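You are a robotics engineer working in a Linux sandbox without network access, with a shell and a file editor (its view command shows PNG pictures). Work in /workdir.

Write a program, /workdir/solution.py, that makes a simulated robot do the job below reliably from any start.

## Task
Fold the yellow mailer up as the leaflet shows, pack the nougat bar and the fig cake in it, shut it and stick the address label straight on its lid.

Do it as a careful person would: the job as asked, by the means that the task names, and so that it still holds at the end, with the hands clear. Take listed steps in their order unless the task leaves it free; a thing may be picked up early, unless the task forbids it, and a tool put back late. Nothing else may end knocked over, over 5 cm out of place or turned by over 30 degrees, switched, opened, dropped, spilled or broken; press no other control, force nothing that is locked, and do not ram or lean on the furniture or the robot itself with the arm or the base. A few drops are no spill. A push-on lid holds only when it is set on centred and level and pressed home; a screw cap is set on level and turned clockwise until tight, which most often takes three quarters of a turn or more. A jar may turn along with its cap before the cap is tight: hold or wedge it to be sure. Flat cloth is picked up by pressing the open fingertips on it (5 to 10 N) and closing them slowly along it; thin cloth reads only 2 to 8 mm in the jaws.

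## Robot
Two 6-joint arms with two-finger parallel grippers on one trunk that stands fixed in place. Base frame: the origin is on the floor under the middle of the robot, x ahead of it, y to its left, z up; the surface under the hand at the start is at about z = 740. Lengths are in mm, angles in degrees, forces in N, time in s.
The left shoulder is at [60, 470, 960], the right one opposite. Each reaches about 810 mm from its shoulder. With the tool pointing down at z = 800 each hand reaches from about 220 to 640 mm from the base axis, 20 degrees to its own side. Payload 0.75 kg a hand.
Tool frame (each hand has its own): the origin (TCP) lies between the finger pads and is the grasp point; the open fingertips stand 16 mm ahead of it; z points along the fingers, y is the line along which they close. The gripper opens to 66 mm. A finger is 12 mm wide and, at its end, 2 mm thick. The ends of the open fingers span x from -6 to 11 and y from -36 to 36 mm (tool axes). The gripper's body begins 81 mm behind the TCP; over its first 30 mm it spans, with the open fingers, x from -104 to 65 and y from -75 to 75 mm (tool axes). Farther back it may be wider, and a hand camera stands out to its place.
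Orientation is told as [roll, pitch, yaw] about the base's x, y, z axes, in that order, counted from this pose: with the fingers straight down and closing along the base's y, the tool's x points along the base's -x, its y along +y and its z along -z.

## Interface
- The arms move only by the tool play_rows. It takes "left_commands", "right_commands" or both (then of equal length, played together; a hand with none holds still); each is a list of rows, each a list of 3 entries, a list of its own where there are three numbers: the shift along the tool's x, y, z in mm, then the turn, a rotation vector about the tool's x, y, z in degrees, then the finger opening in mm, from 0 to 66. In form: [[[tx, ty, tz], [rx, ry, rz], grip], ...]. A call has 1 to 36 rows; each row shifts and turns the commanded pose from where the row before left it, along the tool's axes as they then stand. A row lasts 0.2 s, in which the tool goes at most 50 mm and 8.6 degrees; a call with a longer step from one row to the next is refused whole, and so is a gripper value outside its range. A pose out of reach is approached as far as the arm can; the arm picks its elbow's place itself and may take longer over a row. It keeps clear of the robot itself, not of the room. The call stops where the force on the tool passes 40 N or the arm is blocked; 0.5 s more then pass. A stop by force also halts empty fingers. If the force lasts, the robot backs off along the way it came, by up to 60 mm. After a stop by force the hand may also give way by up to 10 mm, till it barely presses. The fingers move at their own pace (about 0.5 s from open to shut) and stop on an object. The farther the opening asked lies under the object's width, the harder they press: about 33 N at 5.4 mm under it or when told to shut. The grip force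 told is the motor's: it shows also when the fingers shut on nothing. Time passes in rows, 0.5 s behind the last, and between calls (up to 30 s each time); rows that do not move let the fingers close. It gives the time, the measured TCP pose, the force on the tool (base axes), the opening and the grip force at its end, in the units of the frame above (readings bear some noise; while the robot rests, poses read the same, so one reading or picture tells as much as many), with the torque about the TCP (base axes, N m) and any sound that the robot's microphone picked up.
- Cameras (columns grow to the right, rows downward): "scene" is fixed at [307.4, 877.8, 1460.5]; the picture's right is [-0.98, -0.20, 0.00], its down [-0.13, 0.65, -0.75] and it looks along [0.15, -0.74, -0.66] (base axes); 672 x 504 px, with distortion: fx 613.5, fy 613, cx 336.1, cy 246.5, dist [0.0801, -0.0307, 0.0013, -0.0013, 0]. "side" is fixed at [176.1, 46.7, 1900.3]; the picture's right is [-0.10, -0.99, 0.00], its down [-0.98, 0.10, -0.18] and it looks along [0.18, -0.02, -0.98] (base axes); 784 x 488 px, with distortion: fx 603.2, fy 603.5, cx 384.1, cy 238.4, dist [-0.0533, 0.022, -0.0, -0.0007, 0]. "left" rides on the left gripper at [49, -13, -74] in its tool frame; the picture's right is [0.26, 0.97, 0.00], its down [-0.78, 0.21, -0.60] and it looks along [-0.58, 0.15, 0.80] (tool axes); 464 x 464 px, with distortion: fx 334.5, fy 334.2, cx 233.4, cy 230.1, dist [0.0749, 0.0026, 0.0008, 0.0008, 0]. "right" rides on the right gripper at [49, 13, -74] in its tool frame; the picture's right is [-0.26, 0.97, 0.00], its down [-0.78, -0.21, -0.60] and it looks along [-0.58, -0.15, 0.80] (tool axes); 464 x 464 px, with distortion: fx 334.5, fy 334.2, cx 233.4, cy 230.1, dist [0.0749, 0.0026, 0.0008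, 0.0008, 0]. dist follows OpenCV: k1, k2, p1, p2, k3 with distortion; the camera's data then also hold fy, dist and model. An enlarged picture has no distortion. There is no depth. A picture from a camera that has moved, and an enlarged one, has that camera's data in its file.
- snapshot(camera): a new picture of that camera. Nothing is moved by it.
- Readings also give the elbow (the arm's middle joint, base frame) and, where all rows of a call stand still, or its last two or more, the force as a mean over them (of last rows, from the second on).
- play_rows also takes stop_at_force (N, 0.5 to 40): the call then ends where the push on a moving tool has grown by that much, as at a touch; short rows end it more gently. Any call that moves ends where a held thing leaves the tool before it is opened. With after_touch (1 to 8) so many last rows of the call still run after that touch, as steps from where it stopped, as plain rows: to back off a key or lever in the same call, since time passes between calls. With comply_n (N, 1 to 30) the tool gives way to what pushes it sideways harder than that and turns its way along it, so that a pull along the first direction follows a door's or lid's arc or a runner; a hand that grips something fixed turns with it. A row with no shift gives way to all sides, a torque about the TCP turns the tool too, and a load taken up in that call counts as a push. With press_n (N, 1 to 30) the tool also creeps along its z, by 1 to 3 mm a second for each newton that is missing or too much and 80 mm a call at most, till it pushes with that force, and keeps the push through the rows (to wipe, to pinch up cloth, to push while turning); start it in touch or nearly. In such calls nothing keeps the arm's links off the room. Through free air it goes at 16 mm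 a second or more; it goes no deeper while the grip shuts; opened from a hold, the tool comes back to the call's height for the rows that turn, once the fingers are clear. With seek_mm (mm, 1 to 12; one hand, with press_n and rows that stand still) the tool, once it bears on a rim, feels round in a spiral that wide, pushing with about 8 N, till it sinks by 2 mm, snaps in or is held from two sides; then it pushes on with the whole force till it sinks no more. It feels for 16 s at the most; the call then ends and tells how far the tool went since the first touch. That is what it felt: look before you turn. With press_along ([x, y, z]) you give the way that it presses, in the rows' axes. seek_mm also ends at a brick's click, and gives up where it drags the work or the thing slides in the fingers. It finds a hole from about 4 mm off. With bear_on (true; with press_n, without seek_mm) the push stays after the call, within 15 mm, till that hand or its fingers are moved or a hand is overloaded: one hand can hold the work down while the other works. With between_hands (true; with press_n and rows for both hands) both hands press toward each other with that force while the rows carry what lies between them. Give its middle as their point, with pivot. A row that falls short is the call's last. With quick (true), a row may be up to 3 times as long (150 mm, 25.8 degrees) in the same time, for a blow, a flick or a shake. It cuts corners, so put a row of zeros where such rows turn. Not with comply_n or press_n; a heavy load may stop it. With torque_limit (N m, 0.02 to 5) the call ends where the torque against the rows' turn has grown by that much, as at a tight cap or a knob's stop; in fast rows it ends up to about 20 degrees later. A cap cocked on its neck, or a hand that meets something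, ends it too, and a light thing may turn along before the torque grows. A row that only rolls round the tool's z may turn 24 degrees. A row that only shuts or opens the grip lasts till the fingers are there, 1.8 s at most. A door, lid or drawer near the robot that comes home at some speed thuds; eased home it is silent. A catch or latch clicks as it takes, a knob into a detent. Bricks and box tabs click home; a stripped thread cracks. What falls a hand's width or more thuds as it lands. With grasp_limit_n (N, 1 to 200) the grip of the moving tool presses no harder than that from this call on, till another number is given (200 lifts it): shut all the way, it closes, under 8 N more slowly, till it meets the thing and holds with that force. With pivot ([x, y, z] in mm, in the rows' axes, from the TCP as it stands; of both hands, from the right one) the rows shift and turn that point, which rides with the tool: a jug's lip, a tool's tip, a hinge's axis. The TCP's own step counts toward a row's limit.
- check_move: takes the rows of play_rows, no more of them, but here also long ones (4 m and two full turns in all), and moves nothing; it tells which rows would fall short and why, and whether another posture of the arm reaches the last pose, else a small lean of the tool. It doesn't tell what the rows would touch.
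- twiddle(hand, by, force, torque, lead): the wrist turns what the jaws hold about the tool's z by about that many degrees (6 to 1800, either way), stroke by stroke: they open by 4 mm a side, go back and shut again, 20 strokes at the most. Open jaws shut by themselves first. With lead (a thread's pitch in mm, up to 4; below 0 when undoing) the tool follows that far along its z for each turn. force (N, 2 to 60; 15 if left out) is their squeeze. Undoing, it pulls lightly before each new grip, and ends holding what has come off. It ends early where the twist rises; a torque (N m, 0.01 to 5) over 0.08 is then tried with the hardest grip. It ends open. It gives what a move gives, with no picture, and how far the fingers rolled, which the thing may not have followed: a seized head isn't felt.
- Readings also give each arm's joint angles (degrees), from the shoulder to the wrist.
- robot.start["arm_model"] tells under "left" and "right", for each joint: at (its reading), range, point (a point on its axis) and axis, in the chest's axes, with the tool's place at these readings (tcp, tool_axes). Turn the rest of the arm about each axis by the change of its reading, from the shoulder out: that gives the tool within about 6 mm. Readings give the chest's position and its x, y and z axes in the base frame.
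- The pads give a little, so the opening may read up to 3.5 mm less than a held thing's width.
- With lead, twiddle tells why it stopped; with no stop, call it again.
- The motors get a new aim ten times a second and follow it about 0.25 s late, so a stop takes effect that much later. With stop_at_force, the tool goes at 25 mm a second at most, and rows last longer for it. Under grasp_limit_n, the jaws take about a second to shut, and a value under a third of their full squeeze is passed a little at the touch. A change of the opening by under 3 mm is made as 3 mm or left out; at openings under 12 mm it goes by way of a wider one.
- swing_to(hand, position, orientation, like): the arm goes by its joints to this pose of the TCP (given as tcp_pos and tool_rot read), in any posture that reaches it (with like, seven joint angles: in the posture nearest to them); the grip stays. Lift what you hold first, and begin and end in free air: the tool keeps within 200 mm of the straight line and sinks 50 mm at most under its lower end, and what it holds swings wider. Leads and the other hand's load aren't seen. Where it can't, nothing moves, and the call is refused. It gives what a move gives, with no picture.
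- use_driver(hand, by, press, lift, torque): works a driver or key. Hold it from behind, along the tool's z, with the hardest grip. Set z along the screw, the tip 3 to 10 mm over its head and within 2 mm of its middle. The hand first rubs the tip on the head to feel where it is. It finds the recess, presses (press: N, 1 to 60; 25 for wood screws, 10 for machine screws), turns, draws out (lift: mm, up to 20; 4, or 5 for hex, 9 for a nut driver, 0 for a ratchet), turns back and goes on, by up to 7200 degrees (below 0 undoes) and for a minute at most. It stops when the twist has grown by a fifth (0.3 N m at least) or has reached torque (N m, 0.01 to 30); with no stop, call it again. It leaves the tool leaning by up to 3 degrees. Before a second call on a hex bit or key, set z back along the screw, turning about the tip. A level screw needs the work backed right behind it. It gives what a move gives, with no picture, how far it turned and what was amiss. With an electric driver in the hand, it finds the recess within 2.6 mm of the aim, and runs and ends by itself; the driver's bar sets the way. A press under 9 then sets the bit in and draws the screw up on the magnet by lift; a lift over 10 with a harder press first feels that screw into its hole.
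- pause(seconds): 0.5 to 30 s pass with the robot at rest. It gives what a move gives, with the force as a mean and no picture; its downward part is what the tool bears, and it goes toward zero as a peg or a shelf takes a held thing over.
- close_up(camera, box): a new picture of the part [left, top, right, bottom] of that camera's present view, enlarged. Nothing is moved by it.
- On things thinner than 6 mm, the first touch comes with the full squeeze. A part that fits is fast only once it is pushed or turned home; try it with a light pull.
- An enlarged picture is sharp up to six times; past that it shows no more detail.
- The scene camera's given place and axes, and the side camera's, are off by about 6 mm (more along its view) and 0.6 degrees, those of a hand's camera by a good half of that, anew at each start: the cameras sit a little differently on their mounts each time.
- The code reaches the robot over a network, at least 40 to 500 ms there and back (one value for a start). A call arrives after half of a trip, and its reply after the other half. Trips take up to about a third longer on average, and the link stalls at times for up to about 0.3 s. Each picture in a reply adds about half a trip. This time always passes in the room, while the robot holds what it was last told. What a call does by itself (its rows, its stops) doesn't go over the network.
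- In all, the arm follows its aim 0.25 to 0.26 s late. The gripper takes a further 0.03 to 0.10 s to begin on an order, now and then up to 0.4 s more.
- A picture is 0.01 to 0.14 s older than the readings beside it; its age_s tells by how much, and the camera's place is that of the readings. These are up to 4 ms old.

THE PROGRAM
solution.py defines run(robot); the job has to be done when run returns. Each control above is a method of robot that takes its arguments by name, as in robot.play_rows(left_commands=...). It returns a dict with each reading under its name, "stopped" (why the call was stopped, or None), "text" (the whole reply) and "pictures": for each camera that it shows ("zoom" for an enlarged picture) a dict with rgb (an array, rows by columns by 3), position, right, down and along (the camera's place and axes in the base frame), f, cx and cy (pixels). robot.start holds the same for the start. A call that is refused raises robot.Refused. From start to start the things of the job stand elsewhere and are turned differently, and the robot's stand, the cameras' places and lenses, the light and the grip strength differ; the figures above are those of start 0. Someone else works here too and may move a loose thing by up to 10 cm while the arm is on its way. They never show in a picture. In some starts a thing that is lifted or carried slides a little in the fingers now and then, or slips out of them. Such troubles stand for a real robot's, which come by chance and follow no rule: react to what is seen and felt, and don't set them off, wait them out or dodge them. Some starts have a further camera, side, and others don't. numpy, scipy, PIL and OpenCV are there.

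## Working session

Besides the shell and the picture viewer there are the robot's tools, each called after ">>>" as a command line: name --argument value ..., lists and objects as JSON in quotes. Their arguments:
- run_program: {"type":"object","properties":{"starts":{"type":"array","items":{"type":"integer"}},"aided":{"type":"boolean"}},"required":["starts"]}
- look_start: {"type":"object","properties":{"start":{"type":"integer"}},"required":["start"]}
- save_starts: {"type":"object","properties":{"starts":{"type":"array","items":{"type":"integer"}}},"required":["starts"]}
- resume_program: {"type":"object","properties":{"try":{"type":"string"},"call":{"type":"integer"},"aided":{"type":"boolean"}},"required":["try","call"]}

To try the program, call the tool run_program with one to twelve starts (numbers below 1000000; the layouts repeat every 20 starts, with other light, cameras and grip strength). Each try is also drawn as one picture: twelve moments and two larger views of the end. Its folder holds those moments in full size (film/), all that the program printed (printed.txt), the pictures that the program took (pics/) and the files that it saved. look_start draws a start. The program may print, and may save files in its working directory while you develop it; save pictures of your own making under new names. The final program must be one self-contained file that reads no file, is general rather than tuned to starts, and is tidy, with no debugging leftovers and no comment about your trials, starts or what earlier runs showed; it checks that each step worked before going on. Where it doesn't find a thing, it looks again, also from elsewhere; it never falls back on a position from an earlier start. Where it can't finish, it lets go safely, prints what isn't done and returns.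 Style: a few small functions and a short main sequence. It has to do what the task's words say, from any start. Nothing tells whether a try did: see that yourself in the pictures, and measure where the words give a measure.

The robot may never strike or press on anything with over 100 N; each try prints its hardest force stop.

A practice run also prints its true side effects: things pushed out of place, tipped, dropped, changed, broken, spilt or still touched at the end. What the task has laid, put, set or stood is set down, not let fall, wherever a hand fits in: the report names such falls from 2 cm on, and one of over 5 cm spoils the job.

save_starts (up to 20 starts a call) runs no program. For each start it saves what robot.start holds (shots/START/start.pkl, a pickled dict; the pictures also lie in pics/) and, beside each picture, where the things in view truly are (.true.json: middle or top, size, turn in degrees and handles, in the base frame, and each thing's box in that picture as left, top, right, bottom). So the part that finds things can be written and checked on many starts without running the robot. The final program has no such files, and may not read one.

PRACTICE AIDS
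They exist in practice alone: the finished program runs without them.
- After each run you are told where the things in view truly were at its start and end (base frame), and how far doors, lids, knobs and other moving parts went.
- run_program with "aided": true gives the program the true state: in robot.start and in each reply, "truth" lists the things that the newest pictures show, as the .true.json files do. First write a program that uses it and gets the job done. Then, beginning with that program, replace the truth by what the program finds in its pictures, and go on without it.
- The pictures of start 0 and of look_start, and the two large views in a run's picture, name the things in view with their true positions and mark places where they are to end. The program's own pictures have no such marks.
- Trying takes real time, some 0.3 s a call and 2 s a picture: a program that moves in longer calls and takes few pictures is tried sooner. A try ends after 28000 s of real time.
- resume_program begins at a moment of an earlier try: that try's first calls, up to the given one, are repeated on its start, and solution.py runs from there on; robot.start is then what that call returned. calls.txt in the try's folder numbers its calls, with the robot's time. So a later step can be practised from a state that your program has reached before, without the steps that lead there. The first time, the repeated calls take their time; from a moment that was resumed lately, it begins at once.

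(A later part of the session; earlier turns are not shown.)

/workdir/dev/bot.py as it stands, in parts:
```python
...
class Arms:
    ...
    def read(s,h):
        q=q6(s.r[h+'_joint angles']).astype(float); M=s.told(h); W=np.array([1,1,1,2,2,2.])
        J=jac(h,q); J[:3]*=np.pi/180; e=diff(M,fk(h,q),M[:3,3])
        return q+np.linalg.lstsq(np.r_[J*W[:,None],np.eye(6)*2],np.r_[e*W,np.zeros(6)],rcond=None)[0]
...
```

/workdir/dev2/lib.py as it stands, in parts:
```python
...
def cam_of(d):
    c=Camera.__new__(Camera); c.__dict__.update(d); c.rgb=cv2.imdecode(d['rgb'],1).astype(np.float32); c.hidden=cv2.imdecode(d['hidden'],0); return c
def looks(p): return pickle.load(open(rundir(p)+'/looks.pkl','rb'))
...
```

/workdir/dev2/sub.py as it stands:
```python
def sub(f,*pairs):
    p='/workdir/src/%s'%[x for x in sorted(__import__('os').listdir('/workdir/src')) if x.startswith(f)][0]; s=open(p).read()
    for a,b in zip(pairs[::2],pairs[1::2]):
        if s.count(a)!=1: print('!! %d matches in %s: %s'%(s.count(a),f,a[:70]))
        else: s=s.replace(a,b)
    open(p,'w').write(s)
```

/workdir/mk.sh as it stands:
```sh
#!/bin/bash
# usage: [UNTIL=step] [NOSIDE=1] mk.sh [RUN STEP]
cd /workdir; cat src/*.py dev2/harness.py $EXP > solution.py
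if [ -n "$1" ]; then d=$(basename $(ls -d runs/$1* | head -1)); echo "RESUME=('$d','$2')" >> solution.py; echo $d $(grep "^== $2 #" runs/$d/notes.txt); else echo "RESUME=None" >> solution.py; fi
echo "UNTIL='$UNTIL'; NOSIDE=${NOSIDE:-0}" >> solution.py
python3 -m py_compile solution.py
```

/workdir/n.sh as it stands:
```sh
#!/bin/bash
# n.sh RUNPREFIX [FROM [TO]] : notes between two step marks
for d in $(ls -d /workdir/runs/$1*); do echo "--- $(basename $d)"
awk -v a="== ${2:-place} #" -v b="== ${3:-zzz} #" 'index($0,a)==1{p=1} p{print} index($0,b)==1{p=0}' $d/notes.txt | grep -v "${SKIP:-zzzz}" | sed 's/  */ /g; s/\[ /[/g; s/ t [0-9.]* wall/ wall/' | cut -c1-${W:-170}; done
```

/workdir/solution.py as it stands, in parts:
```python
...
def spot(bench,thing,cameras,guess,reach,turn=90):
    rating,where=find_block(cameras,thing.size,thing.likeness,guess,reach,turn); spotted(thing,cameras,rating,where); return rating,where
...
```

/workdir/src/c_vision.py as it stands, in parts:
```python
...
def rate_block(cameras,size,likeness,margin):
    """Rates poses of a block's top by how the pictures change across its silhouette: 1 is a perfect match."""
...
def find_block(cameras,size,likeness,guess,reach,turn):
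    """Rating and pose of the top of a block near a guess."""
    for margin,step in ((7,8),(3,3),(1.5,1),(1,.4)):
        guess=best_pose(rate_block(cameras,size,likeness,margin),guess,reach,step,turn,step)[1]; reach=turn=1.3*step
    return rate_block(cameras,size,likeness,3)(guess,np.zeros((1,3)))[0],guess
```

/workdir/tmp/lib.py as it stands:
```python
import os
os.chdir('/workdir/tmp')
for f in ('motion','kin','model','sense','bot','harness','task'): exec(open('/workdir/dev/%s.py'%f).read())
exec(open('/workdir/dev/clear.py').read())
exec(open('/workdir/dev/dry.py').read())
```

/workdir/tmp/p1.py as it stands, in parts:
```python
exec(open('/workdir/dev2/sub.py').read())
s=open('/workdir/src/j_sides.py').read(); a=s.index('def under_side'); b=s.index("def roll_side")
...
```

```bash
cd /workdir && cat src/k_*.py src/l_*.py src/m_*.py src/z_*.py dev2/harness.py
```

```text
def fold_wing(end):
    """Pushes a wing of the lid round with one finger and squeezes it flat with the other behind the lid.

    The mailer gives way to the push; the readings of the hand that holds it tell how far.
    """
    bench=end.bench; arm=end.near; R=Ry(68)@axes(-EZ,x=EX); lid=end['lid']; in_hand=inv(end.far.at())@bench.mailer.pose
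    def aim(angle,force=0):
        end['wing']=max(angle,0); end['lid']=lid+np.interp(angle,[0,25,90],[0,6,0]); by=lambda *values:np.interp(angle,[0,40,90,135],values)
        point=apply(end.panel('lid'),[87,158,CARD/2])+Rz(-angle)@[by(34,33,31,30),by(6,4,3,1.5),0]; width=np.clip(64-point[1],8,66) if angle>30 else 20
        return end.aim(finger(point,R,width,-EY),width,Rz(-angle)@EY*-force*by(0,1,1,.5))
    start=aim(-20); arm.travel(Aim(shift(0,0,40)@start.pose@shift(0,0,-50),start.grip)); arm.go(start,aim(-4),step=15)
    for angle in range(8,173,12):
        arm.go(aim(angle,6)); arm.trim(); held=end.far.at()@in_hand; bench.mailer.pose=on_table(*held[:2,3],yaw_of(held))
        tr(bench,'wing %d'%angle,held[:2,3],round(yaw_of(held)),TRUTH.get('yellow mailer',{}).get('yaw'))
    arm.bias=np.zeros(6); arm.set_grip(0); tr(bench,'wing flat')
    arm.go(*[aim(angle) for angle in range(164,70,-8)]); end['wing']=95; arm.back_off(50); bench.look('wing',or_else=[end.named(wing=20)])
    if end['wing']<84: raise Trouble(f'the {end.hand} wing does not stay folded')
def pin_down(end):
    """This hand holds the mailer down with the flanks of its open fingers on the wall's top, clear of the lid."""
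    def at(x,height,force=0): return end.aim(tip([x,-10,height+5],Ry(72)@axes(-EZ,x=EX)),50,-force*EZ)
    arm=end.near
    if arm.hold: let_go(arm,24); arm.go(end.aim(shift(90,-30,30)@end.local(arm.aim())))
    arm.travel(at(150,90)); end.bench.look('pin'); arm.go(at(100,76),at(95,68)); arm.settle(); arm.go(at(94,62),at(94,62,15),step=4); tr(end.bench,'pinned')
def unpin(arm): arm.unload(); arm.rise(12); arm.back_off(50)
def crease_tuck(end):
    bench=end.bench; arm=end.near; grasp=pinch(71,255,172,-1); around=end.aim(end.panel('tuck')@grasp,30)
    arm.travel(Aim(around.pose@shift(0,0,-60),30)); arm.go(around,step=15); arm.settle(); shut_on(end,'tuck',grasp=grasp)
    carry(bench,press=0,turn=6,wait=1,tuck=104,lid=0); tr(bench,'creased'); carry(bench,press=0,turn=6,tuck=62)
    let_go(arm,16,90); end['tuck']=52; bench.look('tuck')
def shut_lid(end):
    """Brings the lid down with a finger on each side of the tuck's crease, so that the tuck goes in behind the front wall."""
    bench=end.bench; arm=end.near
    def straddle(key):
        end['lid'],end['tuck'],radius,tilt,standoff,force,slack=key; lid=end.panel('lid')
        point=apply(end.panel('tuck'),[0,232.5+radius,-1-standoff]); width=(apply(lid,-EZ)-point)@lid[:3,2]/(Rx(tilt)@EY@lid[:3,2])
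        width=np.clip(width+slack,1.8*slack,66)
        return end.aim(finger(point,Rx(tilt)@Ry(15)@axes(-EZ,x=EX),width,-EY),width,-force*lid[:3,1])
    def press(angle,force=8):
        end['lid']=angle
        return {arm:end.aim(finger(apply(end.panel('lid'),[0,196,-1]),Rx(20)@Ry(15)@axes(-EZ,x=EX),66,EY),66,-force*EZ)}
    keys=[(end['lid'],end['tuck'],33,5,15,0,25),(end['lid'],end['tuck'],33,5,0,0,20),(18,78,33,5,0,4,10),(42,103,33,5,0,5,0),(55,110,33,14,0,5,0),(64,110,32,20,0,5,0),(72,106,30,24,0,5,0)]
    start=straddle(keys[0]); arm.travel(end.aim(shift(150,0,30)@end.local(start.pose),start.grip)); arm.go(Aim(shift(0,0,25)@start.pose),start)
    for key in between(keys,[5,9,9,9,30,9,8]): arm.go(straddle(key)); arm.trim(); tr(bench,'lid %d %d'%tuple(key[:2]))
    arm.bias=np.zeros(6); bench.go(press(72,4),wait=1); bench.look('opened')
    bench.follow(press,np.arange(75,91,3)); bench.go(press(90,15),wait=1); tr(bench,'shut'); arm.rise(70); end['tuck']=90
    unpin(end.far); arm.park(); end.far.park(); bench.look('shut')
class Thing(NamedTuple):
    """Something loose: its size, the height of its top, its colour and the hand on whose side it lies."""
    name:str
    size:tuple
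    top:float
    likeness:object
    hand:str
CAKE=Thing('fig cake',(100,50,18),TABLE+18,like_purple,'left')
NOUGAT=Thing('nougat bar',(135,45,17),TABLE+17,like_cream,'left')
LABEL=Thing('address label',(76,50,0),TABLE+75.5,like_paper,'right')
def spot(bench,thing,cameras,guess,reach,turn=90):
    rating,where=find_block(cameras,thing.size,thing.likeness,guess,reach,turn); spotted(thing,cameras,rating,where); return rating,where
def seek(bench,thing):
    """Pose of a thing's top, as the fixed cameras show it or else the hand's camera from one place after another."""
    arm=bench.arms[thing.hand]; middle=pose([400,400*SIDE[arm.hand],thing.top],np.eye(3)); area=apply(middle,corners((-240,240),(-240,240),[0]))
    rating,where=spot(bench,thing,[bench.picture(name,area) for name in bench.rig.fixed],middle,240)
    for target in [where[:3,3],*apply(middle,corners((-90,90),(-130,0,130),[0]))]:
        if rating>.6: break
        for M in arm.view_poses(target,330,0)[:1]:
            arm.travel(Aim(M,66),wait=1); rating,where=spot(bench,thing,[bench.picture(arm.hand)],middle,240)
    if rating<=.6: raise Trouble(f'the {thing.name} is nowhere to be seen')
    return where
def sight(bench,thing):
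    """Pose of a thing's top as the hand's camera has it from close by."""
    arm=bench.arms[thing.hand]; where=seek(bench,thing)
    for M in arm.view_poses(where[:3,3],240,0)[:2]:
        arm.travel(Aim(M,66),wait=1); rating,seen=spot(bench,thing,[bench.picture(arm.hand)],where,120)
        if rating>.6: return seen
    raise Trouble(f'the {thing.name} is no longer where it was')
def roomiest(arm,poses,width):
    """Of some poses, one that the arm reaches with room to spare."""
    obstacles=arm.bench.obstacles(arm); reached=[M for M in poses if arm.reaches(M) and arm.reaches(shift(0,0,70)@M)]
    if not reached: raise Trouble(f'the {arm.hand} hand cannot reach {poses[0][:3,3].round()}')
    return max(reached,key=lambda M:min(arm.gap(arm.solve(shift(0,0,40)@M),width,obstacles,0),30)-abs(arm.solve(M)[5])/100)
def check_grip(arm,thing):
    if abs(arm.width()-thing.size[1]+1)>5: raise Trouble(f'the {thing.name} is not in the fingers')
def pick_up(bench,thing,depth):
    """Takes a food by its long sides, softly."""
    arm=bench.arms[thing.hand]; where=sight(bench,thing)
    for _ in range(3):
        grasp=roomiest(arm,[where@tip([0,0,-depth],axes(-EZ,y=side*EY)) for side in (1,-1)],66)
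        arm.travel(Aim(shift(0,0,50)@grasp,66)); arm.settle(2); rating,seen=spot(bench,thing,[bench.picture(arm.hand)],where,16,10)
        if rating>.5 and apart(seen,where)[0]<12: break
        where=sight(bench,thing)
    else: raise Trouble(f'the {thing.name} does not stay where it is')
    grasp=seen@inv(where)@grasp; arm.go(Aim(shift(0,0,depth+8)@grasp),step=12); arm.settle(); arm.go(Aim(grasp),step=6); arm.settle(2); tr(bench,'around')
    arm.set_grip(0,wait=8,grasp_limit_n=4); tr(bench,'gripped'); check_grip(arm,thing); arm.go(Aim(shift(0,0,85)@grasp),step=15); check_grip(arm,thing)
def pack(bench,thing,depth,y,height,tilt):
    """Lays a food in the mailer. The hand leans as far as it needs to pass between the front wall and the lid."""
    arm=bench.arms[thing.hand]; pick_up(bench,thing,depth)
    def place(side,offset=(0,0,0),lean_by=tilt):
        return bench.mailer.pose@shift(*offset)@pose([0,y,height],Rx(lean_by))@tip([0,0,thing.size[2]/2-depth],axes(-EZ,x=side*EX))
    side=1 if arm.reaches(place(1)) and arm.reaches(place(1,(0,-60,75))) else -1
    arm.travel(Aim(place(side,(0,-70,80)))); arm.settle(2); check_grip(arm,thing); bench.look('packing')
    arm.go(Aim(place(side,(0,-20,62),max(tilt,0))),Aim(place(side,(0,min(-tilt/4,-2),25),max(tilt,0))),step=12); arm.settle(2); tr(bench,'above')
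    arm.go(Aim(place(side)),step=6); arm.settle(2); tr(bench,'low'); check_grip(arm,thing)
    arm.set_grip(thing.size[1]+5+max(tilt,0)/3,grasp_limit_n=200); tr(bench,'let go')
    arm.go(Aim(place(side,(0,-max(tilt,0)/3,20),max(tilt,0))),Aim(place(side,(0,-50,95),max(tilt,0))),step=12); arm.park(); bench.look('packed'); note(TRUTH.get(thing.name),TRUTH.get('yellow mailer'))
LID_TOP=61.
def label_grasp(tilt,roll):
    """Tool pose, in the label's frame, that pinches the corner which stands out from the feeder."""
    return tip([28,-17,0],Rz(80)@Rx(-tilt)@axes(EY,y=roll*EZ))
def take_label(bench):
    """Pulls the label off the feeder. Gives which way up the hand is."""
    arm=bench.arms[LABEL.hand]; where=sight(bench,LABEL); lid=bench.mailer.pose@shift(0,0,LID_TOP)
    if where[0,1]<0: where=where@about([0,0,0],Rz(180))
    def reached(roll): return all(within_limits(bench.rig.joints(arm.hand,M@label_grasp(20,roll)),3) for M in (where,where@shift(30,-50,40),lid))
    roll=1 if reached(1) else -1
    def at(*offset,grip=None): return Aim(where@shift(*offset)@label_grasp(20,roll),grip)
    arm.travel(at(40,-45,45,grip=24)); arm.go(at(30,-5,0),step=12); arm.settle(); arm.go(at(0,0,0),step=8); arm.settle(); tr(bench,'at label',arm.q.round())
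    arm.set_grip(0); arm.go(at(0,-30,6),step=4); arm.go(at(0,-45,60)); return roll
def stick_label(bench):
    """One hand lays the label's far end on the lid; the other holds it there, and then presses all of it down."""
    left,right=bench.arms.values(); roll=take_label(bench); lid=bench.mailer.pose@shift(0,0,LID_TOP); slip=np.eye(4)
    def hold(x,height,tilt=20,grip=None): return Aim(lid@shift(x,0,height)@inv(slip)@label_grasp(tilt,roll),grip)
    def dab(x,height,force=0): return Aim(lid@tip([x,0,height],lean(30,0,90)),30,-force*EZ)
    right.travel(hold(0,70)); right.go(hold(0,45)); right.settle()
    for M in left.view_poses(lid[:3,3],270,10)[:1]: left.travel(Aim(M,66),wait=1)
    bench.look('label'); lid=bench.mailer.pose@shift(0,0,LID_TOP)
    hanging=right.at()@inv(label_grasp(20,roll))@shift(0,0,-2)@about([28,-17,0],Rz(80)@Rx(-25)@Rz(-80))
    rating,seen=spot(bench,LABEL,bench.pictures(apply(hanging,corners((-50,50),(-40,40),[0]))),hanging,24,24)
    if rating<.4: raise Trouble('the label is not in the fingers')
    slip=inv(hanging)@seen; note('slip',slip[:3,3],yaw_of(slip))
    left.travel(dab(-70,50)); right.go(hold(-7,39)); right.settle()
    right.go(hold(-7,30),hold(-3,19),step=3); right.settle(); right.go(hold(0,9,24),step=3); right.settle(); tr(bench,'low')
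    left.go(dab(-28,13)); left.settle(); left.go(dab(-28,3),dab(-28,3,8),step=4,wait=1); tr(bench,'held')
    right.go(hold(0,12,24,8),wait=2); right.go(hold(30,17,24),step=4); right.go(hold(100,70,24))
    for x in (-14,0,14,30):
        left.unload(); left.go(dab(x-7,15)); left.go(dab(x,9),dab(x,3),dab(x,3,8),step=4,wait=1); tr(bench,'dab')
    left.unload(); left.go(dab(20,60)); left.park(); right.park(); bench.look('labelled'); lid=bench.mailer.pose@shift(0,0,LID_TOP)
    rating,seen=spot(bench,LABEL,bench.pictures(apply(lid,corners((-90,90),(-60,60),[0]))),lid,40,24); note('stuck',apart(seen,lid))
    if rating<.4: raise Trouble('the label is not on the lid')
def survey(bench):
    for arm in bench.arms.values(): arm.park()
    bench.find_blank()
def fold_ears(end,farthest):
    for wall in ('front','back'): fold_ear(end,wall,farthest)
def steps(bench):
    left,right=End(bench,'left'),End(bench,'right')
    return [('survey',survey,bench),('calibrate left',bench.calibrate,left.near),('calibrate right',bench.calibrate,right.near),('place',place_blank,bench),
        ('front',raise_front,left),('crease',crease_front,left),('back',raise_back,right),
        ('left ears',fold_ears,left,146),('left side',roll_side,left),('left top',press_top,left),('left hold',take_side,left),('slide',slide_to,bench,385,100),
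        ('right ears',fold_ears,right,165),('right side',roll_side,right),('right top',press_top,right),('centre',slide_to,bench,395,40),
        ('right wing',fold_wing,right),('right hold',take_side,right),('firm',slide_to,bench,395,40),('left wing',fold_wing,left),('pin',pin_down,right),
        ('cake',pack,bench,CAKE,10,25.5,23,24),('nougat',pack,bench,NOUGAT,6,-21.5,25,-8),('tuck',crease_tuck,left),('shut',shut_lid,left),('label',stick_label,bench)]
import pickle,time,traceback,os
np.set_printoptions(precision=1,suppress=True,linewidth=200)
NOTES=open('notes.txt','w'); LOOKS=[]; TRUTH={}; CALLS=[0]
def note(*a,only=True):
    if only: print(*a,file=NOTES,flush=True)
LONG={'wall top':'top','inner wall':'inner','outer wall':'outer','lid wing':'wing','front wall':'front','back wall':'back','tuck flap':'tuck'}
def short(n): return {'back ear':'be','front ear':'fe','outer':'ou','top':'to','inner':'in','wing':'wi'}[n.split(' ',1)[1]]+n[0].upper() if ' ' in n else n
class Tape:
    def __init__(s,robot,start): s.robot=robot; s.Refused=robot.Refused; s.start=start
    def __getattr__(s,name):
        def call(**k):
            r=getattr(s.robot,name)(**k); CALLS[0]+=1
            if name=='play_rows': TRUTH.clear()
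            for x in r.get('truth') or []:
                n=x['name']
                if 'now' in x:
                    n=n[14:]
                    for a,b in LONG.items(): n=n.replace(a,b)
                    TRUTH[n]=x['now']; TRUTH['@'+n]=x
                else: TRUTH[n]=x
            return r
        return call
def true_angles(): return ' '.join('%s=%.0f'%(short(n),TRUTH[n]) for n in NAMES[1:] if n in TRUTH and abs(TRUTH[n])>1.5 and not n.endswith(MUTE[0]))
MUTE=[()]
def mute(name): MUTE[0]=() if name in ('survey','calibrate left','calibrate right','place','front','crease','back','left ears','left side','left top') else ('left outer','left top','left inner','left back ear','left front ear') if name in ('left hold','slide','right ears','right side','right top') else ('outer','top','inner','ear')
def tr(b,tag='',*more):
    o=[]
    for h,a in b.arms.items():
        if not a.idle(): o.append('%s e%s w%.1f g%.0f'%(h[0].upper(),(a.at()[:3,3]-a.aim()[:3,3]).round().astype(int),a.width(),a.squeeze()))
    note(' .',tag,'#%d'%CALLS[0],true_angles(),*o,b.reading.get('heard',''),*more)
def checked(b,fit,tag):
    m=fit.mailer(); t=TRUTH.get('yellow mailer'); p=m.pose
    e='' if not t else 'e%s'%np.r_[p[:2,3]-t['centre'][:2],wrap(yaw_of(p)-t['yaw'])].round().astype(int)
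    angs=' '.join('%s=%.0f%s'%(short(n),m.angles[n],('(%.0f)'%TRUTH[n] if n in TRUTH and abs(TRUTH[n]-m.angles[n])>3 else '')+'?'*int(sp>3)) for n,sp in zip(NAMES[1:],fit.spread[6:]) if (abs(m.angles[n])>4 or abs(TRUTH.get(n,0))>4) and not n.endswith(MUTE[0]))
    note('look',tag,'#%d'%CALLS[0],''.join(c.name[:2] for c in fit.cameras),'%.2f'%fit.score(),np.r_[p[:3,3]-[0,0,TABLE],yaw_of(p)].round().astype(int),e,angs)
    LOOKS.append(dict(tag=tag,call=CALLS[0],truth=dict(TRUTH),belief=(fit.belief.pose,dict(fit.belief.angles)),doubt=fit.doubt[:22],seen=(m.pose,m.angles),
        cams=[{**c.__dict__,'rgb':cv2.imencode('.jpg',c.rgb.astype(np.uint8),[cv2.IMWRITE_JPEG_QUALITY,95])[1],'hidden':cv2.imencode('.png',c.hidden)[1]} for c in fit.cameras]))
KINDS=('Bench','Arm','Rig','Mailer','Camera','Hold','End')
class Saver(pickle.Pickler):
    def persistent_id(s,o):
        if isinstance(o,Tape): return 'robot'
        if isinstance(o,type) and o.__name__ in KINDS: return o.__name__
def load(path,tape):
    u=type('Loader',(pickle.Unpickler,),{'persistent_load':lambda s,i:tape if i=='robot' else globals()[i]})(open(path,'rb')); return u.load()
def save(b,name):
    with open('at_%s.pkl'%name.replace(' ','_'),'wb') as f: Saver(f).dump((b,CALLS[0],b.robot.start))
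def mark(b,name): save(b,name); note('==',name,'#%d'%CALLS[0],'t',b.reading['time'],'wall %.0f'%(time.time()-T0))
T0=time.time()
def run(robot):
    tape=Tape(robot,robot.start); first=None
    if RESUME: b,CALLS[0],tape.start=load('/workdir/runs/%s/at_%s.pkl'%(RESUME[0],RESUME[1].replace(' ','_')),tape); first=RESUME[1]
    else:
        if NOSIDE: tape.start={**robot.start,'pictures':{k:v for k,v in robot.start['pictures'].items() if k!='side'}}
        b=Bench(tape)
    try:
        todo=steps(b); names=[s[0] for s in todo]
        for name,step,*arguments in todo[names.index(first) if first else 0:]:
            mark(b,name); mute(name)
            if name==UNTIL: break
            step(*arguments)
        else: mark(b,'end')
    except Trouble as e: note('TROUBLE',e,'#%d'%CALLS[0]); print('TROUBLE',name,e)
    except Exception: note(traceback.format_exc()); print(traceback.format_exc()[-600:])
    finally: pickle.dump(LOOKS,open('looks.pkl','wb'))
def spotted(thing,cameras,rating,where):
    t=TRUTH.get(thing.name); e='' if not t else 'e%s'%np.r_[where[:2,3]-t['centre'][:2],where[2,3]-t['foot_top_z'][1],wrap(yaw_of(where)-t['yaw'],180)].round().astype(int)
    note('spot',thing.name,'#%d'%CALLS[0],''.join(c.name[:2] for c in cameras),'%.2f'%rating,np.r_[where[:3,3],yaw_of(where)].round().astype(int),e)
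    LOOKS.append(dict(tag=thing.name,call=CALLS[0],block=(thing.size,where),cams=[{**c.__dict__,'rgb':cv2.imencode('.jpg',c.rgb.astype(np.uint8))[1],'hidden':cv2.imencode('.png',c.hidden)[1]} for c in cameras]))
```

```bash
cd /workdir && tail -16 src/a_geometry.py; SKIP=" lid [0-9]" ./n.sh 074 cake; cat dev2/lk.py dev2/sub.py; cat dev2/fake.py | head -60
```

```text
def hand_shape(width):
    """Convex pieces of a gripper in its tool frame; the first six are the fingers."""
    sections=[corners(xs,(width/2,width/2+thick),[z]) for z,xs,thick in ((15,(-3,8),2),(-10,(-13,14),12),(-38,(-24,21),24),(-55,(-28,29),26))]
    fingers=[np.r_[a,b]*[1,side,1] for a,b in zip(sections,sections[1:]) for side in (1,-1)]
    bracket=np.array([(x,y,z) for x,z in ((-40,-117),(-105,-97),(-115,-120),(-72,-139),(-40,-135)) for y in (-22,22)])
    return fingers+[corners((-21,21),(-width/2-28,width/2+28),(-55,-78)),corners((-28,22),(-76,76),(-77,-100)),
        corners((22,64),(-23,23),(-73,-95)),corners((-40,30),(-30,30),(-87,-230)),bracket]
def tip(point,R,beside=0):
    """Tool pose with the middle between the fingertips, or a point beside it, at the given point."""
    return pose(np.array(point,float)-R@(TIP+[0,beside,0]),R)
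def finger(point,R,width,toward):
    """Tool pose with the tip of the finger that lies toward a direction at the given point."""
    return tip(point,R,width/2*np.sign(R[:,1]@toward))
def lean(tilt,azimuth,roll=0):
    """Fingers pointing down and leaning by tilt toward an azimuth; at roll 0 they close in the leaning plane."""
    return Rz(azimuth)@Ry(-tilt)@axes(-EZ,y=EX)@Rz(roll)
--- 074_start14
== cake #383 wall 357
spot fig cake #385 scsi 0.88 [404 401 758 -71] e[-3 3 0 0]
spot fig cake #387 le 1.00 [403 400 758 -71] e[-4 2 0 0]
spot fig cake #391 le 0.95 [403 402 758 -71] e[-4 4 0 0]
 . around #398 front=89 back=89 wiL=92 wiR=93 L e[-2 -1 -1] w65.9 g0 R e[-1 2 1] w50.3 g0 
 . gripped #399 front=89 back=89 wiL=92 wiR=93 L e[-2 0 2] w49.1 g4 R e[-2 2 1] w50.3 g0 
look packing #407 scsileri 0.73 [399 41 0 -91] e[-2 5 0] front=89 back=90 wiL=92 wiR=94
 . above #410 front=90 back=89 wiR=93 L e[0 1 -3] w49.1 g4 R e[-2 2 1] w50.3 g0 
 . low #413 front=90 back=89 wiR=93 L e[1 1 -3] w49.1 g3 R e[-2 2 1] w50.3 g0 
 . let go #414 front=90 back=89 wiR=93 L e[0 3 -3] w63.2 g0 R e[-2 2 1] w50.3 g0 
look packed #420 scsileri 0.85 [399 41 0 -91] e[-2 5 0] front=89 back=90 wiL=92 wiR=95
{'name': 'fig cake', 'centre': [431.0, 40.0, 752.0], 'size': [100.0, 50.0, 18.0], 'yaw': -90.0, 'tilt': 0, 'foot_top_z': [743.0, 761.0]} {'name': 'yellow mailer', 'centre
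== nougat #420 wall 545
spot nougat bar #422 scsi 0.77 [552 416 757 -69] e[-4 4 0 0]
spot nougat bar #424 le 1.00 [553 415 757 -69] e[-3 3 0 0]
spot nougat bar #428 le 0.86 [553 415 757 -69] e[-3 3 0 0]
 . around #435 front=90 back=90 wiR=93 L e[0 -1 -3] w65.9 g0 R e[-2 2 1] w50.3 g0 
 . gripped #436 front=90 back=90 wiR=93 L e[-1 -1 -3] w44.1 g6 R e[-2 2 1] w50.3 g0 
look packing #443 scsiri 0.78 [399 41 0 -91] e[-2 5 0] front=89 back=90 wiL=92 wiR=94
 . above #446 front=90 back=90 wiR=93 L e[-2 4 -5] w44.1 g7 R e[-2 2 1] w50.3 g0 
 . low #449 front=90 back=88 lid=-6 wiR=93 L e[0 0 -4] w44.1 g7 R e[-2 2 1] w50.3 g0 
 . let go #450 front=90 back=88 lid=-6 wiR=93 L e[0 -1 -4] w49.9 g0 R e[-2 2 1] w50.3 g0 
look packed #456 scsileri 0.84 [399 40 0 -91] e[-2 4 0] front=89 back=90 wiL=92 wiR=95
{'name': 'nougat bar', 'centre': [379.0, 37.0, 751.0], 'size': [135.0, 45.0, 17.0], 'yaw': 89.0, 'tilt': 0, 'foot_top_z': [743.0, 760.0]} {'name': 'yellow mailer', 'centr
== tuck #456 wall 748
 . pinched tuck #462 front=90 back=89 wiL=92 wiR=93 L e[-2 0 0] w2.0 g33 R e[-2 2 1] w50.3 g0 
 . creased #463 front=90 back=89 lid=8 tuck=92 wiL=91 wiR=93 L e[-4 -3 0] w2.3 g34 R e[-2 2 0] w50.3 g0 
look tuck #471 scsileri 0.86 [404 39 0 -93] e[-2 5 0] front=89 back=90 tuck=47 wiL=92 wiR=94
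== shut #471 wall 846
look opened #495 scsileri 0.93 [403 38 0 -93] e[-3 4 0] front=89 back=92 lid=68 tuck=105 wiL=92 wiR=94(111)?
 . shut #497 front=89 lid=92 tuck=88 wiL=92 wiR=134 L e[5 5 -1] w65.9 g1 R e[-2 2 0] w50.3 g1 
look shut #507 scsileri 0.86 [403 39 0 -93] e[-3 5 0] front=89 back=92 lid=84(91) tuck=88 wiL=90 wiR=94(134)?
== label #507 wall 998
spot address label #509 scsi 0.68 [462 -314 816 -55] e[-4 13 0 0]
spot address label #511 ri 0.60 [466 -321 816 -55] e[0 6 0 0]
spot address label #513 ri 0.56 [466 -320 816 -55] e[0 7 0 0]
TROUBLE the address label is no longer where it was #513
"""lk.py RUN calls(comma) [size cols cams nodots]"""
exec(open('/workdir/dev2/lib.py').read())
A=sys.argv+['']*5; L={l['call']:l for l in looks(A[1])}; ims=[]
for n in A[2].split(','):
    l=L[int(n)]
    for d in l['cams']:
        if A[5] and d['name'][:2] not in A[5]: continue
        im=block_overlay(cam_of(d),l['block'],int(A[3] or 330)) if 'block' in l else overlay(cam_of(d),Mailer(*l['seen']),int(A[3] or 330),dots=not A[6]); cv2.putText(im,n+' '+l['tag']+' '+d['name'],(3,12),0,.4,(255,255,255),1); ims.append(im)
sheet(ims,int(A[4] or 4))
def sub(f,*pairs):
    p='/workdir/src/%s'%[x for x in sorted(__import__('os').listdir('/workdir/src')) if x.startswith(f)][0]; s=open(p).read()
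    for a,b in zip(pairs[::2],pairs[1::2]):
        if s.count(a)!=1: print('!! %d matches in %s: %s'%(s.count(a),f,a[:70]))
        else: s=s.replace(a,b)
    open(p,'w').write(s)
"""kinematic stand-in: python3 dev2/fake.py START  (runs /workdir/solution.py in tmp/fake)"""
import sys,os,json,glob,pickle
os.makedirs('/workdir/tmp/fake',exist_ok=True); os.chdir('/workdir/tmp/fake')
exec(open('/workdir/solution.py').read()); RESUME=None
def things_of(s):
    T={}
    for f in sorted(glob.glob(f'/workdir/shots/{s}/pics/*.true.json')):
        for t in json.load(open(f))['things']: T[t['name']]=t
    return T
class Fake:
    class Refused(Exception): pass
    def __init__(s,n):
        s.start=pickle.load(open(f'/workdir/shots/{n}/start.pkl','rb')); T=things_of(n); s.t=0; s.bench=None
        for p in s.start['pictures'].values(): p.pop('dist',None)
        s.rig=Rig(s.start); s.q={h:told_joints(s.start,h) for h in HANDS}; s.w={h:66 for h in HANDS}
        m=T['yellow mailer']; s.mailer=Mailer(on_table(*m['centre'][:2],m['yaw'])); s.first=None
        at=lambda t,z:pose([*t['centre'][:2],z],Rz(t['yaw'])); L=at(T['address label'],815.5)
        s.blocks={'nougat bar':(at(T['nougat bar'],757),(135,45,17),(225,215,190)),'fig cake':(at(T['fig cake'],758),(100,50,18),(110,30,90)),
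            'feeder':(L@shift(0,57,-.5),(120,118,75),(55,57,62)),'leaflet':(on_table(750,330,0)@shift(0,0,100),(220,480,100),(200,200,190)),'label':(L,(76,50,.1),(235,235,235))}
    def reading(s):
        r={'stopped':None,'text':'','time':round(s.t,1)}
        for h in HANDS:
            M=forward(h,s.q[h]); r.update({h+'_tcp_pos':M[:3,3],h+'_tool_rot':Rotation.from_matrix(M[:3,:3]@np.diag([-1,1,-1])).as_euler('xyz',degrees=True),
                h+'_joint angles':np.insert(s.q[h],2,0),h+'_width':FAKE_WIDTH(s,h),h+'_gripper_force':6.,h+'_force':[0,0,0]})
        return r
    def play_rows(s,**k):
        for h in HANDS:
            rows=k.get(h+'_commands') or []; assert len(rows)<=36; M=forward(h,s.q[h])
            for t,r,g in rows:
                assert np.linalg.norm(t)<=50 and np.linalg.norm(r)<=8.6 and 0<=g<=66,(t,r,g)
                M=M@pose(t,rot(r)); s.q[h]=inverse(h,M,s.q[h]); s.w[h]=g
        s.t+=.5+.2*len(k.get('left_commands') or k['right_commands']); return s.reading()
    def draw(s,p):
        c=Camera(p); im=np.full(p['rgb'].shape,(55,105,100),np.uint8); faces=[]; b=s.bench
        if b.mailer is not None and len(b.rig.views)>7 and MOVED[0]: s.mailer=Mailer(b.mailer.pose,b.mailer.angles)
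        for F,n in zip(s.mailer.frames(),NAMES):
            for z in (0,CARD): faces.append((apply(F,np.c_[PANELS[n][3],np.full(len(PANELS[n][3]),z)]),np.array([225,180,30])*(.6+.4*abs(F[:3,2]@unit([.3,.2,.9]))),0))
        for i,(M,size,col) in enumerate(s.blocks.values()):
            faces.append((apply(M,corners((-size[0]/2,size[0]/2),(-size[1]/2,size[1]/2),(0,-size[2]))),col,1+i))
        for V,col,k in sorted(faces,key=lambda f:(f[2]>0)*-1e4+(f[2]==5)*5e3-np.linalg.norm(f[0].mean(0)-c.pose[:3,3])+(f[2]==5)*2e4):
            if apply(inv(c.pose),V)[:,2].min()<20: continue
            uv=np.round(c.project(V)*16).astype(np.int32); cv2.fillPoly(im,[cv2.convexHull(uv) if k else uv],[float(x) for x in col],cv2.LINE_AA,4)
        return {**p,'rgb':im}
    def snapshot(s,camera):
        M=forward(camera,s.q[camera])@s.rig.mount[camera]
        return {'pictures':{camera:s.draw({**s.start['pictures'][camera],'position':M[:3,3],'right':M[:3,0],'down':M[:3,1],'along':M[:3,2]})}}
    def close_up(s,camera,box):
        p=s.start['pictures'][camera]; H,W=p['rgb'].shape[:2]; assert 0<=box[0]<box[2]<=W and 0<=box[1]<box[3]<=H,box
        k=672/max(box[2]-box[0],box[3]-box[1]); rgb=np.zeros((int(k*(box[3]-box[1])),int(k*(box[2]-box[0])),3))
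        return {'pictures':{'zoom':s.draw({**p,'rgb':rgb,'f':p['f']*k,'fy':p['f']*k,'cx':(p['cx']-box[0])*k,'cy':(p['cy']-box[1])*k})}}
MOVED=[False]
def FAKE_WIDTH(s,h):
    m=s.bench.mailer; return max(s.w[h],8. if m and m.angles[h+" inner"]>80 and forward(h,s.q[h])[2,3]<790 else 2.)
if __name__=='__main__':
    robot=Fake(int(sys.argv[1])); LAG_RISING*=0; LAG_FALLING*=0; STIFFNESS*=1e3
    _steps=steps
    def steps(b): robot.bench=b; return _steps(b)
    _mark=mark
    def mark(b,name): _mark(b,name); MOVED[0]|=name=='place'
    run(robot)
```

```bash
cd /workdir && cat dev2/lib.py | head -40; cat > tmp/r1.py <<'E'
exec(open('/workdir/dev2/lib.py').read())
for l in looks('074'):
    if 'block' in l:
        size,where=l['block']; lk={'fig cake':like_purple,'nougat bar':like_cream,'address label':like_paper}[l['tag']]
        cams=[cam_of(d) for d in l['cams']]
        print(l['tag'],l['call'],[round(float(rate_block(cams,size,lk,m)(where,np.zeros((1,3)))[0]),2) for m in (1,1.5,2,3,4,5,6,7)])
E
python3 tmp/r1.py
```

```text
import sys,glob,pickle,os,json
os.makedirs('/workdir/tmp/fake',exist_ok=True); os.chdir('/workdir/tmp/fake')
for f in sorted(glob.glob('/workdir/src/*.py')): exec(open(f).read())
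exec(open('/workdir/dev2/harness.py').read().replace("open('notes.txt','w')","sys.stdout"))
def rundir(p): return sorted(glob.glob('/workdir/runs/%s*'%('' if p=='-' else p)))[-1]
def cam_of(d):
    c=Camera.__new__(Camera); c.__dict__.update(d); c.rgb=cv2.imdecode(d['rgb'],1).astype(np.float32); c.hidden=cv2.imdecode(d['hidden'],0); return c
def looks(p): return pickle.load(open(rundir(p)+'/looks.pkl','rb'))
def bench_at(p,step):
    b,n,st=load(rundir(p)+'/at_%s.pkl'%step.replace(' ','_'),None); return b
def overlay(c,m,size=400,pad=25,dots=True):
    im=(255*(c.rgb[...,::-1]/255)**.75).astype(np.uint8).copy()
    if dots: im[c.hidden>0]=(im[c.hidden>0]*.8).astype(np.uint8)+np.uint8([25,0,0])
    panel,place,along,across,kind=visible_edges(m.frames(),c.pose[:3,3]); uv=c.project(place)
    lo=np.clip(uv.min(0)-pad,0,c.size-20).astype(int); hi=np.clip(uv.max(0)+pad,20,c.size).astype(int); k=size/(hi-lo).max()
    im=cv2.resize(im[lo[1]:hi[1],lo[0]:hi[0]],None,fx=k,fy=k,interpolation=cv2.INTER_AREA if k<1 else cv2.INTER_CUBIC)
    if dots:
        for p,kd in zip((uv-lo+.5)*k-.5,kind): cv2.circle(im,tuple(np.round(p).astype(int).tolist()),1,[(255,0,255),(0,0,255),(255,80,0)][kd],-1)
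    o=np.zeros((size,size,3),np.uint8); o[:im.shape[0],:im.shape[1]]=im[:size,:size]; return o
def block_overlay(c,block,size=330):
    im=c.rgb[...,::-1].astype(np.uint8).copy(); im[c.hidden>0]=(im[c.hidden>0]*.8).astype(np.uint8)+np.uint8([25,0,0]); sz,w=block
    uv=c.project(apply(w,np.array([[1,1,0],[1,-1,0],[-1,-1,0],[-1,1,0]])*sz/2)); cv2.polylines(im,[(uv*16).astype(np.int32)],True,(0,0,255),1,16,4)
    k=size/c.size.max(); return cv2.resize(im,None,fx=k,fy=k,interpolation=cv2.INTER_AREA)
def sheet(ims,cols):
    H=max(i.shape[0] for i in ims); W=max(i.shape[1] for i in ims); ims=[np.pad(i,((0,H-i.shape[0]),(0,W-i.shape[1]),(0,0))) for i in ims]
    ims=ims+[ims[0]*0]*(-len(ims)%cols); cv2.imwrite('/workdir/tmp/a.png',np.vstack([np.hstack(ims[i:i+cols]) for i in range(0,len(ims),cols)]))
def map_image(b,places=(),k=3):
    H=b.heights(); im=cv2.applyColorMap((H*18).astype(np.uint8),cv2.COLORMAP_JET); im[H==0]=255; im=cv2.resize(im,None,fx=k,fy=k,interpolation=0)
    im=np.pad(im,((10*k,0),(0,0),(0,0)),constant_values=200)
    for i,p in enumerate(places):
        for q in apply(blank_pose(p),MARK_PLACE[MARK_BEYOND<0]): cv2.circle(im,(int((q[1]-MAP_Y[0]+5)/CELL*k),int((q[0]-MAP_X[0]+105)/CELL*k)),0,[(0,150,0),(255,0,255),(0,0,0)][min(i,1)+(i==len(places)-1)],-1)
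    return im[::-1,::-1].copy()
fig cake 385 [0.8, 0.86, 0.86, 0.88, 0.99, 1.0, 1.0, 0.96]
fig cake 387 [0.74, 0.75, 0.96, 1.0, 1.0, 1.0, 0.9, 0.82]
fig cake 391 [0.95, 0.95, 0.95, 0.95, 0.95, 0.95, 0.95, 0.71]
nougat bar 422 [0.72, 0.75, 0.77, 0.77, 0.78, 0.95, 0.99, 1.0]
nougat bar 424 [0.98, 1.0, 1.0, 1.0, 1.0, 1.0, 1.0, 1.0]
nougat bar 428 [0.86, 0.86, 0.86, 0.86, 0.86, 0.86, 0.86, 0.86]
address label 509 [0.55, 0.59, 0.65, 0.69, 0.71, 0.79, 0.89, 0.91]
address label 511 [0.84, 0.85, 0.85, 0.74, 0.88, 0.88, 0.89, 0.89]
address label 513 [0.86, 0.88, 0.87, 0.7, 0.88, 0.89, 0.89, 0.89]
```

```bash
cd /workdir && cat > tmp/e.py <<'E'
exec(open('/workdir/dev2/sub.py').read())
sub('c','return rate_block(cameras,size,likeness,3)(guess','return rate_block(cameras,size,likeness,5)(guess')
E
python3 tmp/e.py; cat tmp/fb.py; timeout 550 python3 tmp/fb.py 2>&1 | tail -62
```

```text
exec(open('/workdir/dev2/lib.py').read())
t0=time.time()
for s in range(20):
    st=pickle.load(open('/workdir/shots/%d/start.pkl'%s,'rb')); b=Bench(type('R',(),dict(start=st))); o=[]; T={}
    for cam in ('scene','side'): T.update({x['name']:x for x in json.load(open('/workdir/shots/%d/pics/000_%s.true.json'%(s,cam)))['things']})
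    for th in (CAKE,NOUGAT,LABEL):
      for cam in ('scene','side'):
        c=Camera(st['pictures'][cam])
        for arm in b.arms.values():
            for p in arm.body(arm.joints(),66): c.hide(p,6)
        c.hide(corners(np.linspace(*PLATE[:,0],9),np.linspace(*PLATE[:,1],29),PLATE[:,2]))
        r,w=find_block([c],th.size,th.likeness,pose([400,400*SIDE[th.hand],th.top],np.eye(3)),240,90); t=T.get(th.name)
        o.append('%.2f %3d %3d'%(r,np.hypot(*(w[:2,3]-t['centre'][:2])),wrap(yaw_of(w)-t['yaw'],180)) if t else '%.2f   -   -'%r)
    print(s,' | '.join(o))
print(time.time()-t0)
0 0.74  20   0 | 0.00  88 -29 | 0.94  19   0 | 0.91   7   0 | 0.28  31 -11 | 0.00 333 -55
1 0.96   8   0 | 0.43   8  -2 | 1.00   9   0 | 0.86   8   0 | 1.00  16   0 | 0.10  24  26
2 1.00   6   0 | 0.98   1   0 | 1.00   5   0 | 0.96   4  -1 | 0.05  31  20 | 0.90   9   0
3 0.98  14   0 | 0.77   3   0 | 1.00  15   0 | 0.48 250  79 | 0.69  19   0 | 0.94   5   1
4 0.18  32  77 | 1.00   9   0 | 1.00  13   0 | 0.44 266 -77 | 0.93   9  -1 | 0.08 516 -24
5 0.62  19   0 | 1.00  16   0 | 0.92  23   0 | 0.67  14   0 | 0.33  41   3 | 0.94  17   0
6 0.95   6   0 | 1.00   4   0 | 1.00   4   0 | 1.00   4   0 | 0.14 360  76 | 0.76   7   0
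7 1.00  12   0 | 0.00  19  71 | 1.00  11   0 | 0.42 175  52 | 0.27  14  80 | 0.62   8   0
8 0.69   9   0 | 1.00  12   0 | 0.99   8   0 | 0.48 194  41 | 0.89   4   0 | 0.32   6  33
9 0.65   2   1 | 0.00 117 -11 | 0.64   1   0 | 0.67  13   0 | 0.96  10   0 | 0.27  17  30
10 1.00  18   0 | 0.81   4   0 | 0.87  15   0 | 1.00   4   0 | 0.45  34 -89 | 0.94   5   0
11 0.58   9   0 | 0.57   3   0 | 1.00   7   0 | 1.00   4   0 | 0.77  24   0 | 0.91   3   0
12 1.00   8   0 | 0.38  30 -87 | 0.97   5   0 | 0.81   6   0 | 0.01 339 -89 | 0.76  10   0
13 1.00  10   0 | 0.77   8   1 | 1.00   7   0 | 0.55 309 -27 | 0.54  23   1 | 0.99   6   0
14 1.00   9   0 | 1.00   9   0 | 0.98   9   0 | 0.43 156  -5 | 0.97  20   0 | 0.88  10   0
15 1.00  10  -1 | 0.18  39 -53 | 0.90   8   0 | 0.38 108 -59 | 0.89   9   0 | 0.89   1   0
16 0.33  41  88 | 0.68   7   0 | 1.00  20   0 | 1.00   5   0 | 0.52  15   0 | 0.92   9   0
17 1.00  19  -1 | 0.95  10  -1 | 0.72  14   0 | 0.48 207  -2 | 0.70  31   0 | 0.45   8   0
18 0.89  19   0 | 0.88   6   2 | 0.84  16   0 | 0.46 237  30 | 0.05 106  71 | 0.96   4   0
19 1.00  12   0 | 0.46   2   0 | 1.00  11   0 | 0.86   3   0 | 0.71  15   1 | 0.72   1   1
101.46359586715698
```

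```bash
cd /workdir && cat > tmp/e.py <<'E'
exec(open('/workdir/dev2/sub.py').read())
sub('l','if rating>.6: break','if rating>SURE: break','if rating<=.6:','if rating<=SURE:','if rating>.6: return seen','if rating>SURE: return seen',"def spot(","SURE=.65\ndef spot(")
E
python3 tmp/e.py; ./mk.sh 074 label
```

```text
074_start14 == label #507 t 850.6 wall 998
```

>>> resume_program --try "074_start14" --call 507 --aided true

```text
start 14: the program ran to its end; ended at 962 s after 74 calls; force stops 0; side effects: none; picture: runs/075_start14/film.png
truly, at the start (base frame, mm): yellow mailer middle [311.0, 121.0, 741.0], turned -84.0 degrees; nougat bar middle [556.0, 412.0, 748.0], turned -69.0 degrees; yellow mailer inside top [315.0, 121.0, 743.0], turned -84.0 degrees; fig cake middle [407.0, 398.0, 749.0], turned 109.0 degrees; address label middle [466.0, -327.0, 816.0], turned -55.0 degrees; yellow mailer right outer wall middle [323.0, -6.0, 741.0], turned to -0.0 degrees (shut 90.0, open 0.0); yellow mailer right front ear middle [236.0, -8.0, 741.0], turned to -0.0 degrees (shut 90.0, open 0.0); yellow mailer right wall top middle [326.0, -39.0, 741.0], turned to 0.0 degrees (shut 90.0, open 0.0); yellow mailer right inner wall middle [329.0, -71.0, 741.0], turned to 0.0 degrees (shut 90.0, open 0.0); yellow mailer right back ear middle [409.0, 9.0, 741.0], turned to 0.0 degrees (shut 90.0, open 0.0); yellow mailer left back ear middle [386.0, 250.0, 741.0], turned to 0.0 degrees (shut 90.0, open 0.0); yellow mailer front wall middle [223.0, 112.0, 741.0], turned to 0.0 degrees (shut 90.0, open 0.0); yellow mailer left lid wing middle [476.0, 246.0, 741.0], turned to 0.0 degrees (shut 90.0, open 0.0); yellow mailer left inner wall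 middle [292.0, 313.0, 741.0], turned to 0.0 degrees (shut 90.0, open 0.0); yellow mailer left wall top middle [295.0, 281.0, 741.0], turned to 0.0 degrees (shut 90.0, open 0.0); yellow mailer back wall middle [399.0, 130.0, 741.0], turned to -0.0 degrees (shut 90.0, open 0.0)
truly, at the end (base frame, mm): yellow mailer middle [406.0, 32.0, 741.0], turned -94.0 degrees; nougat bar middle [385.0, 41.0, 751.0], turned 88.0 degrees; yellow mailer inside top [410.0, 31.0, 743.0], turned -94.0 degrees; fig cake middle [437.0, 34.0, 752.0], turned -93.0 degrees; address label middle [405.0, 31.0, 800.0], turned -93.0 degrees; yellow mailer left wall top middle [412.0, 127.0, 800.0], turned to 91.1 degrees (shut 90.0, open 0.0); yellow mailer left outer wall middle [412.0, 130.0, 771.0], turned to 89.5 degrees (shut 90.0, open 0.0); yellow mailer left lid wing middle [412.0, 118.0, 776.0], turned to 91.7 degrees (shut 90.0, open 0.0); yellow mailer left inner wall middle [412.0, 123.0, 771.0], turned to 88.3 degrees (shut 90.0, open 0.0); yellow mailer left front ear middle [379.0, 129.0, 770.0], turned to 89.5 degrees (shut 90.0, open 0.0); leaflet middle [739.0, 365.0, 873.0], turned -88.0 degrees; yellow mailer lid middle [407.0, 32.0, 798.0], turned to 91.5 degrees (shut 90.0, open 0.0); yellow mailer back wall middle [464.0, 28.0, 771.0], turned to 90.8 degrees (shut 90.0, open 0.0); yellow mailer tuck flap middle [350.0, 35.0, 770.0], turned to 88.1 degrees (shut 90.0, open 0.0); yellow mailer front wall middle [347.0, 35.0, 771.0], turned to 89.4 degrees (shut 90.0, open 0.0); label feeder middle [514.0, -294.0, 777.0], turned -55.0 degrees
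truly, parts that move: yellow mailer right outer wall turns from 90 (shut) to 0 (open) degrees: -0 at the start, -0 to 89.6 on the way, 89.6 at the end; yellow mailer right front ear turns from 90 (shut) to 0 (open) degrees: -0 at the start, -0 to 89.5 on the way, 89.5 at the end; yellow mailer right wall top turns from 90 (shut) to 0 (open) degrees: 0 at the start, 0 to 95.1 on the way, 94.3 at the end; yellow mailer right inner wall turns from 90 (shut) to 0 (open) degrees: 0 at the start, 0 to 86.6 on the way, 85 at the end; yellow mailer right back ear turns from 90 (shut) to 0 (open) degrees: 0 at the start, 0 to 89.5 on the way, 89.5 at the end; yellow mailer left back ear turns from 90 (shut) to 0 (open) degrees: 0 at the start, 0 to 0 on the way, 0 at the end; yellow mailer front wall turns from 90 (shut) to 0 (open) degrees: 0 at the start, 0 to 89.5 on the way, 89.4 at the end; yellow mailer left lid wing turns from 90 (shut) to 0 (open) degrees: 0 at the start, 0 to 92.5 on the way, 91.7 at the end
```

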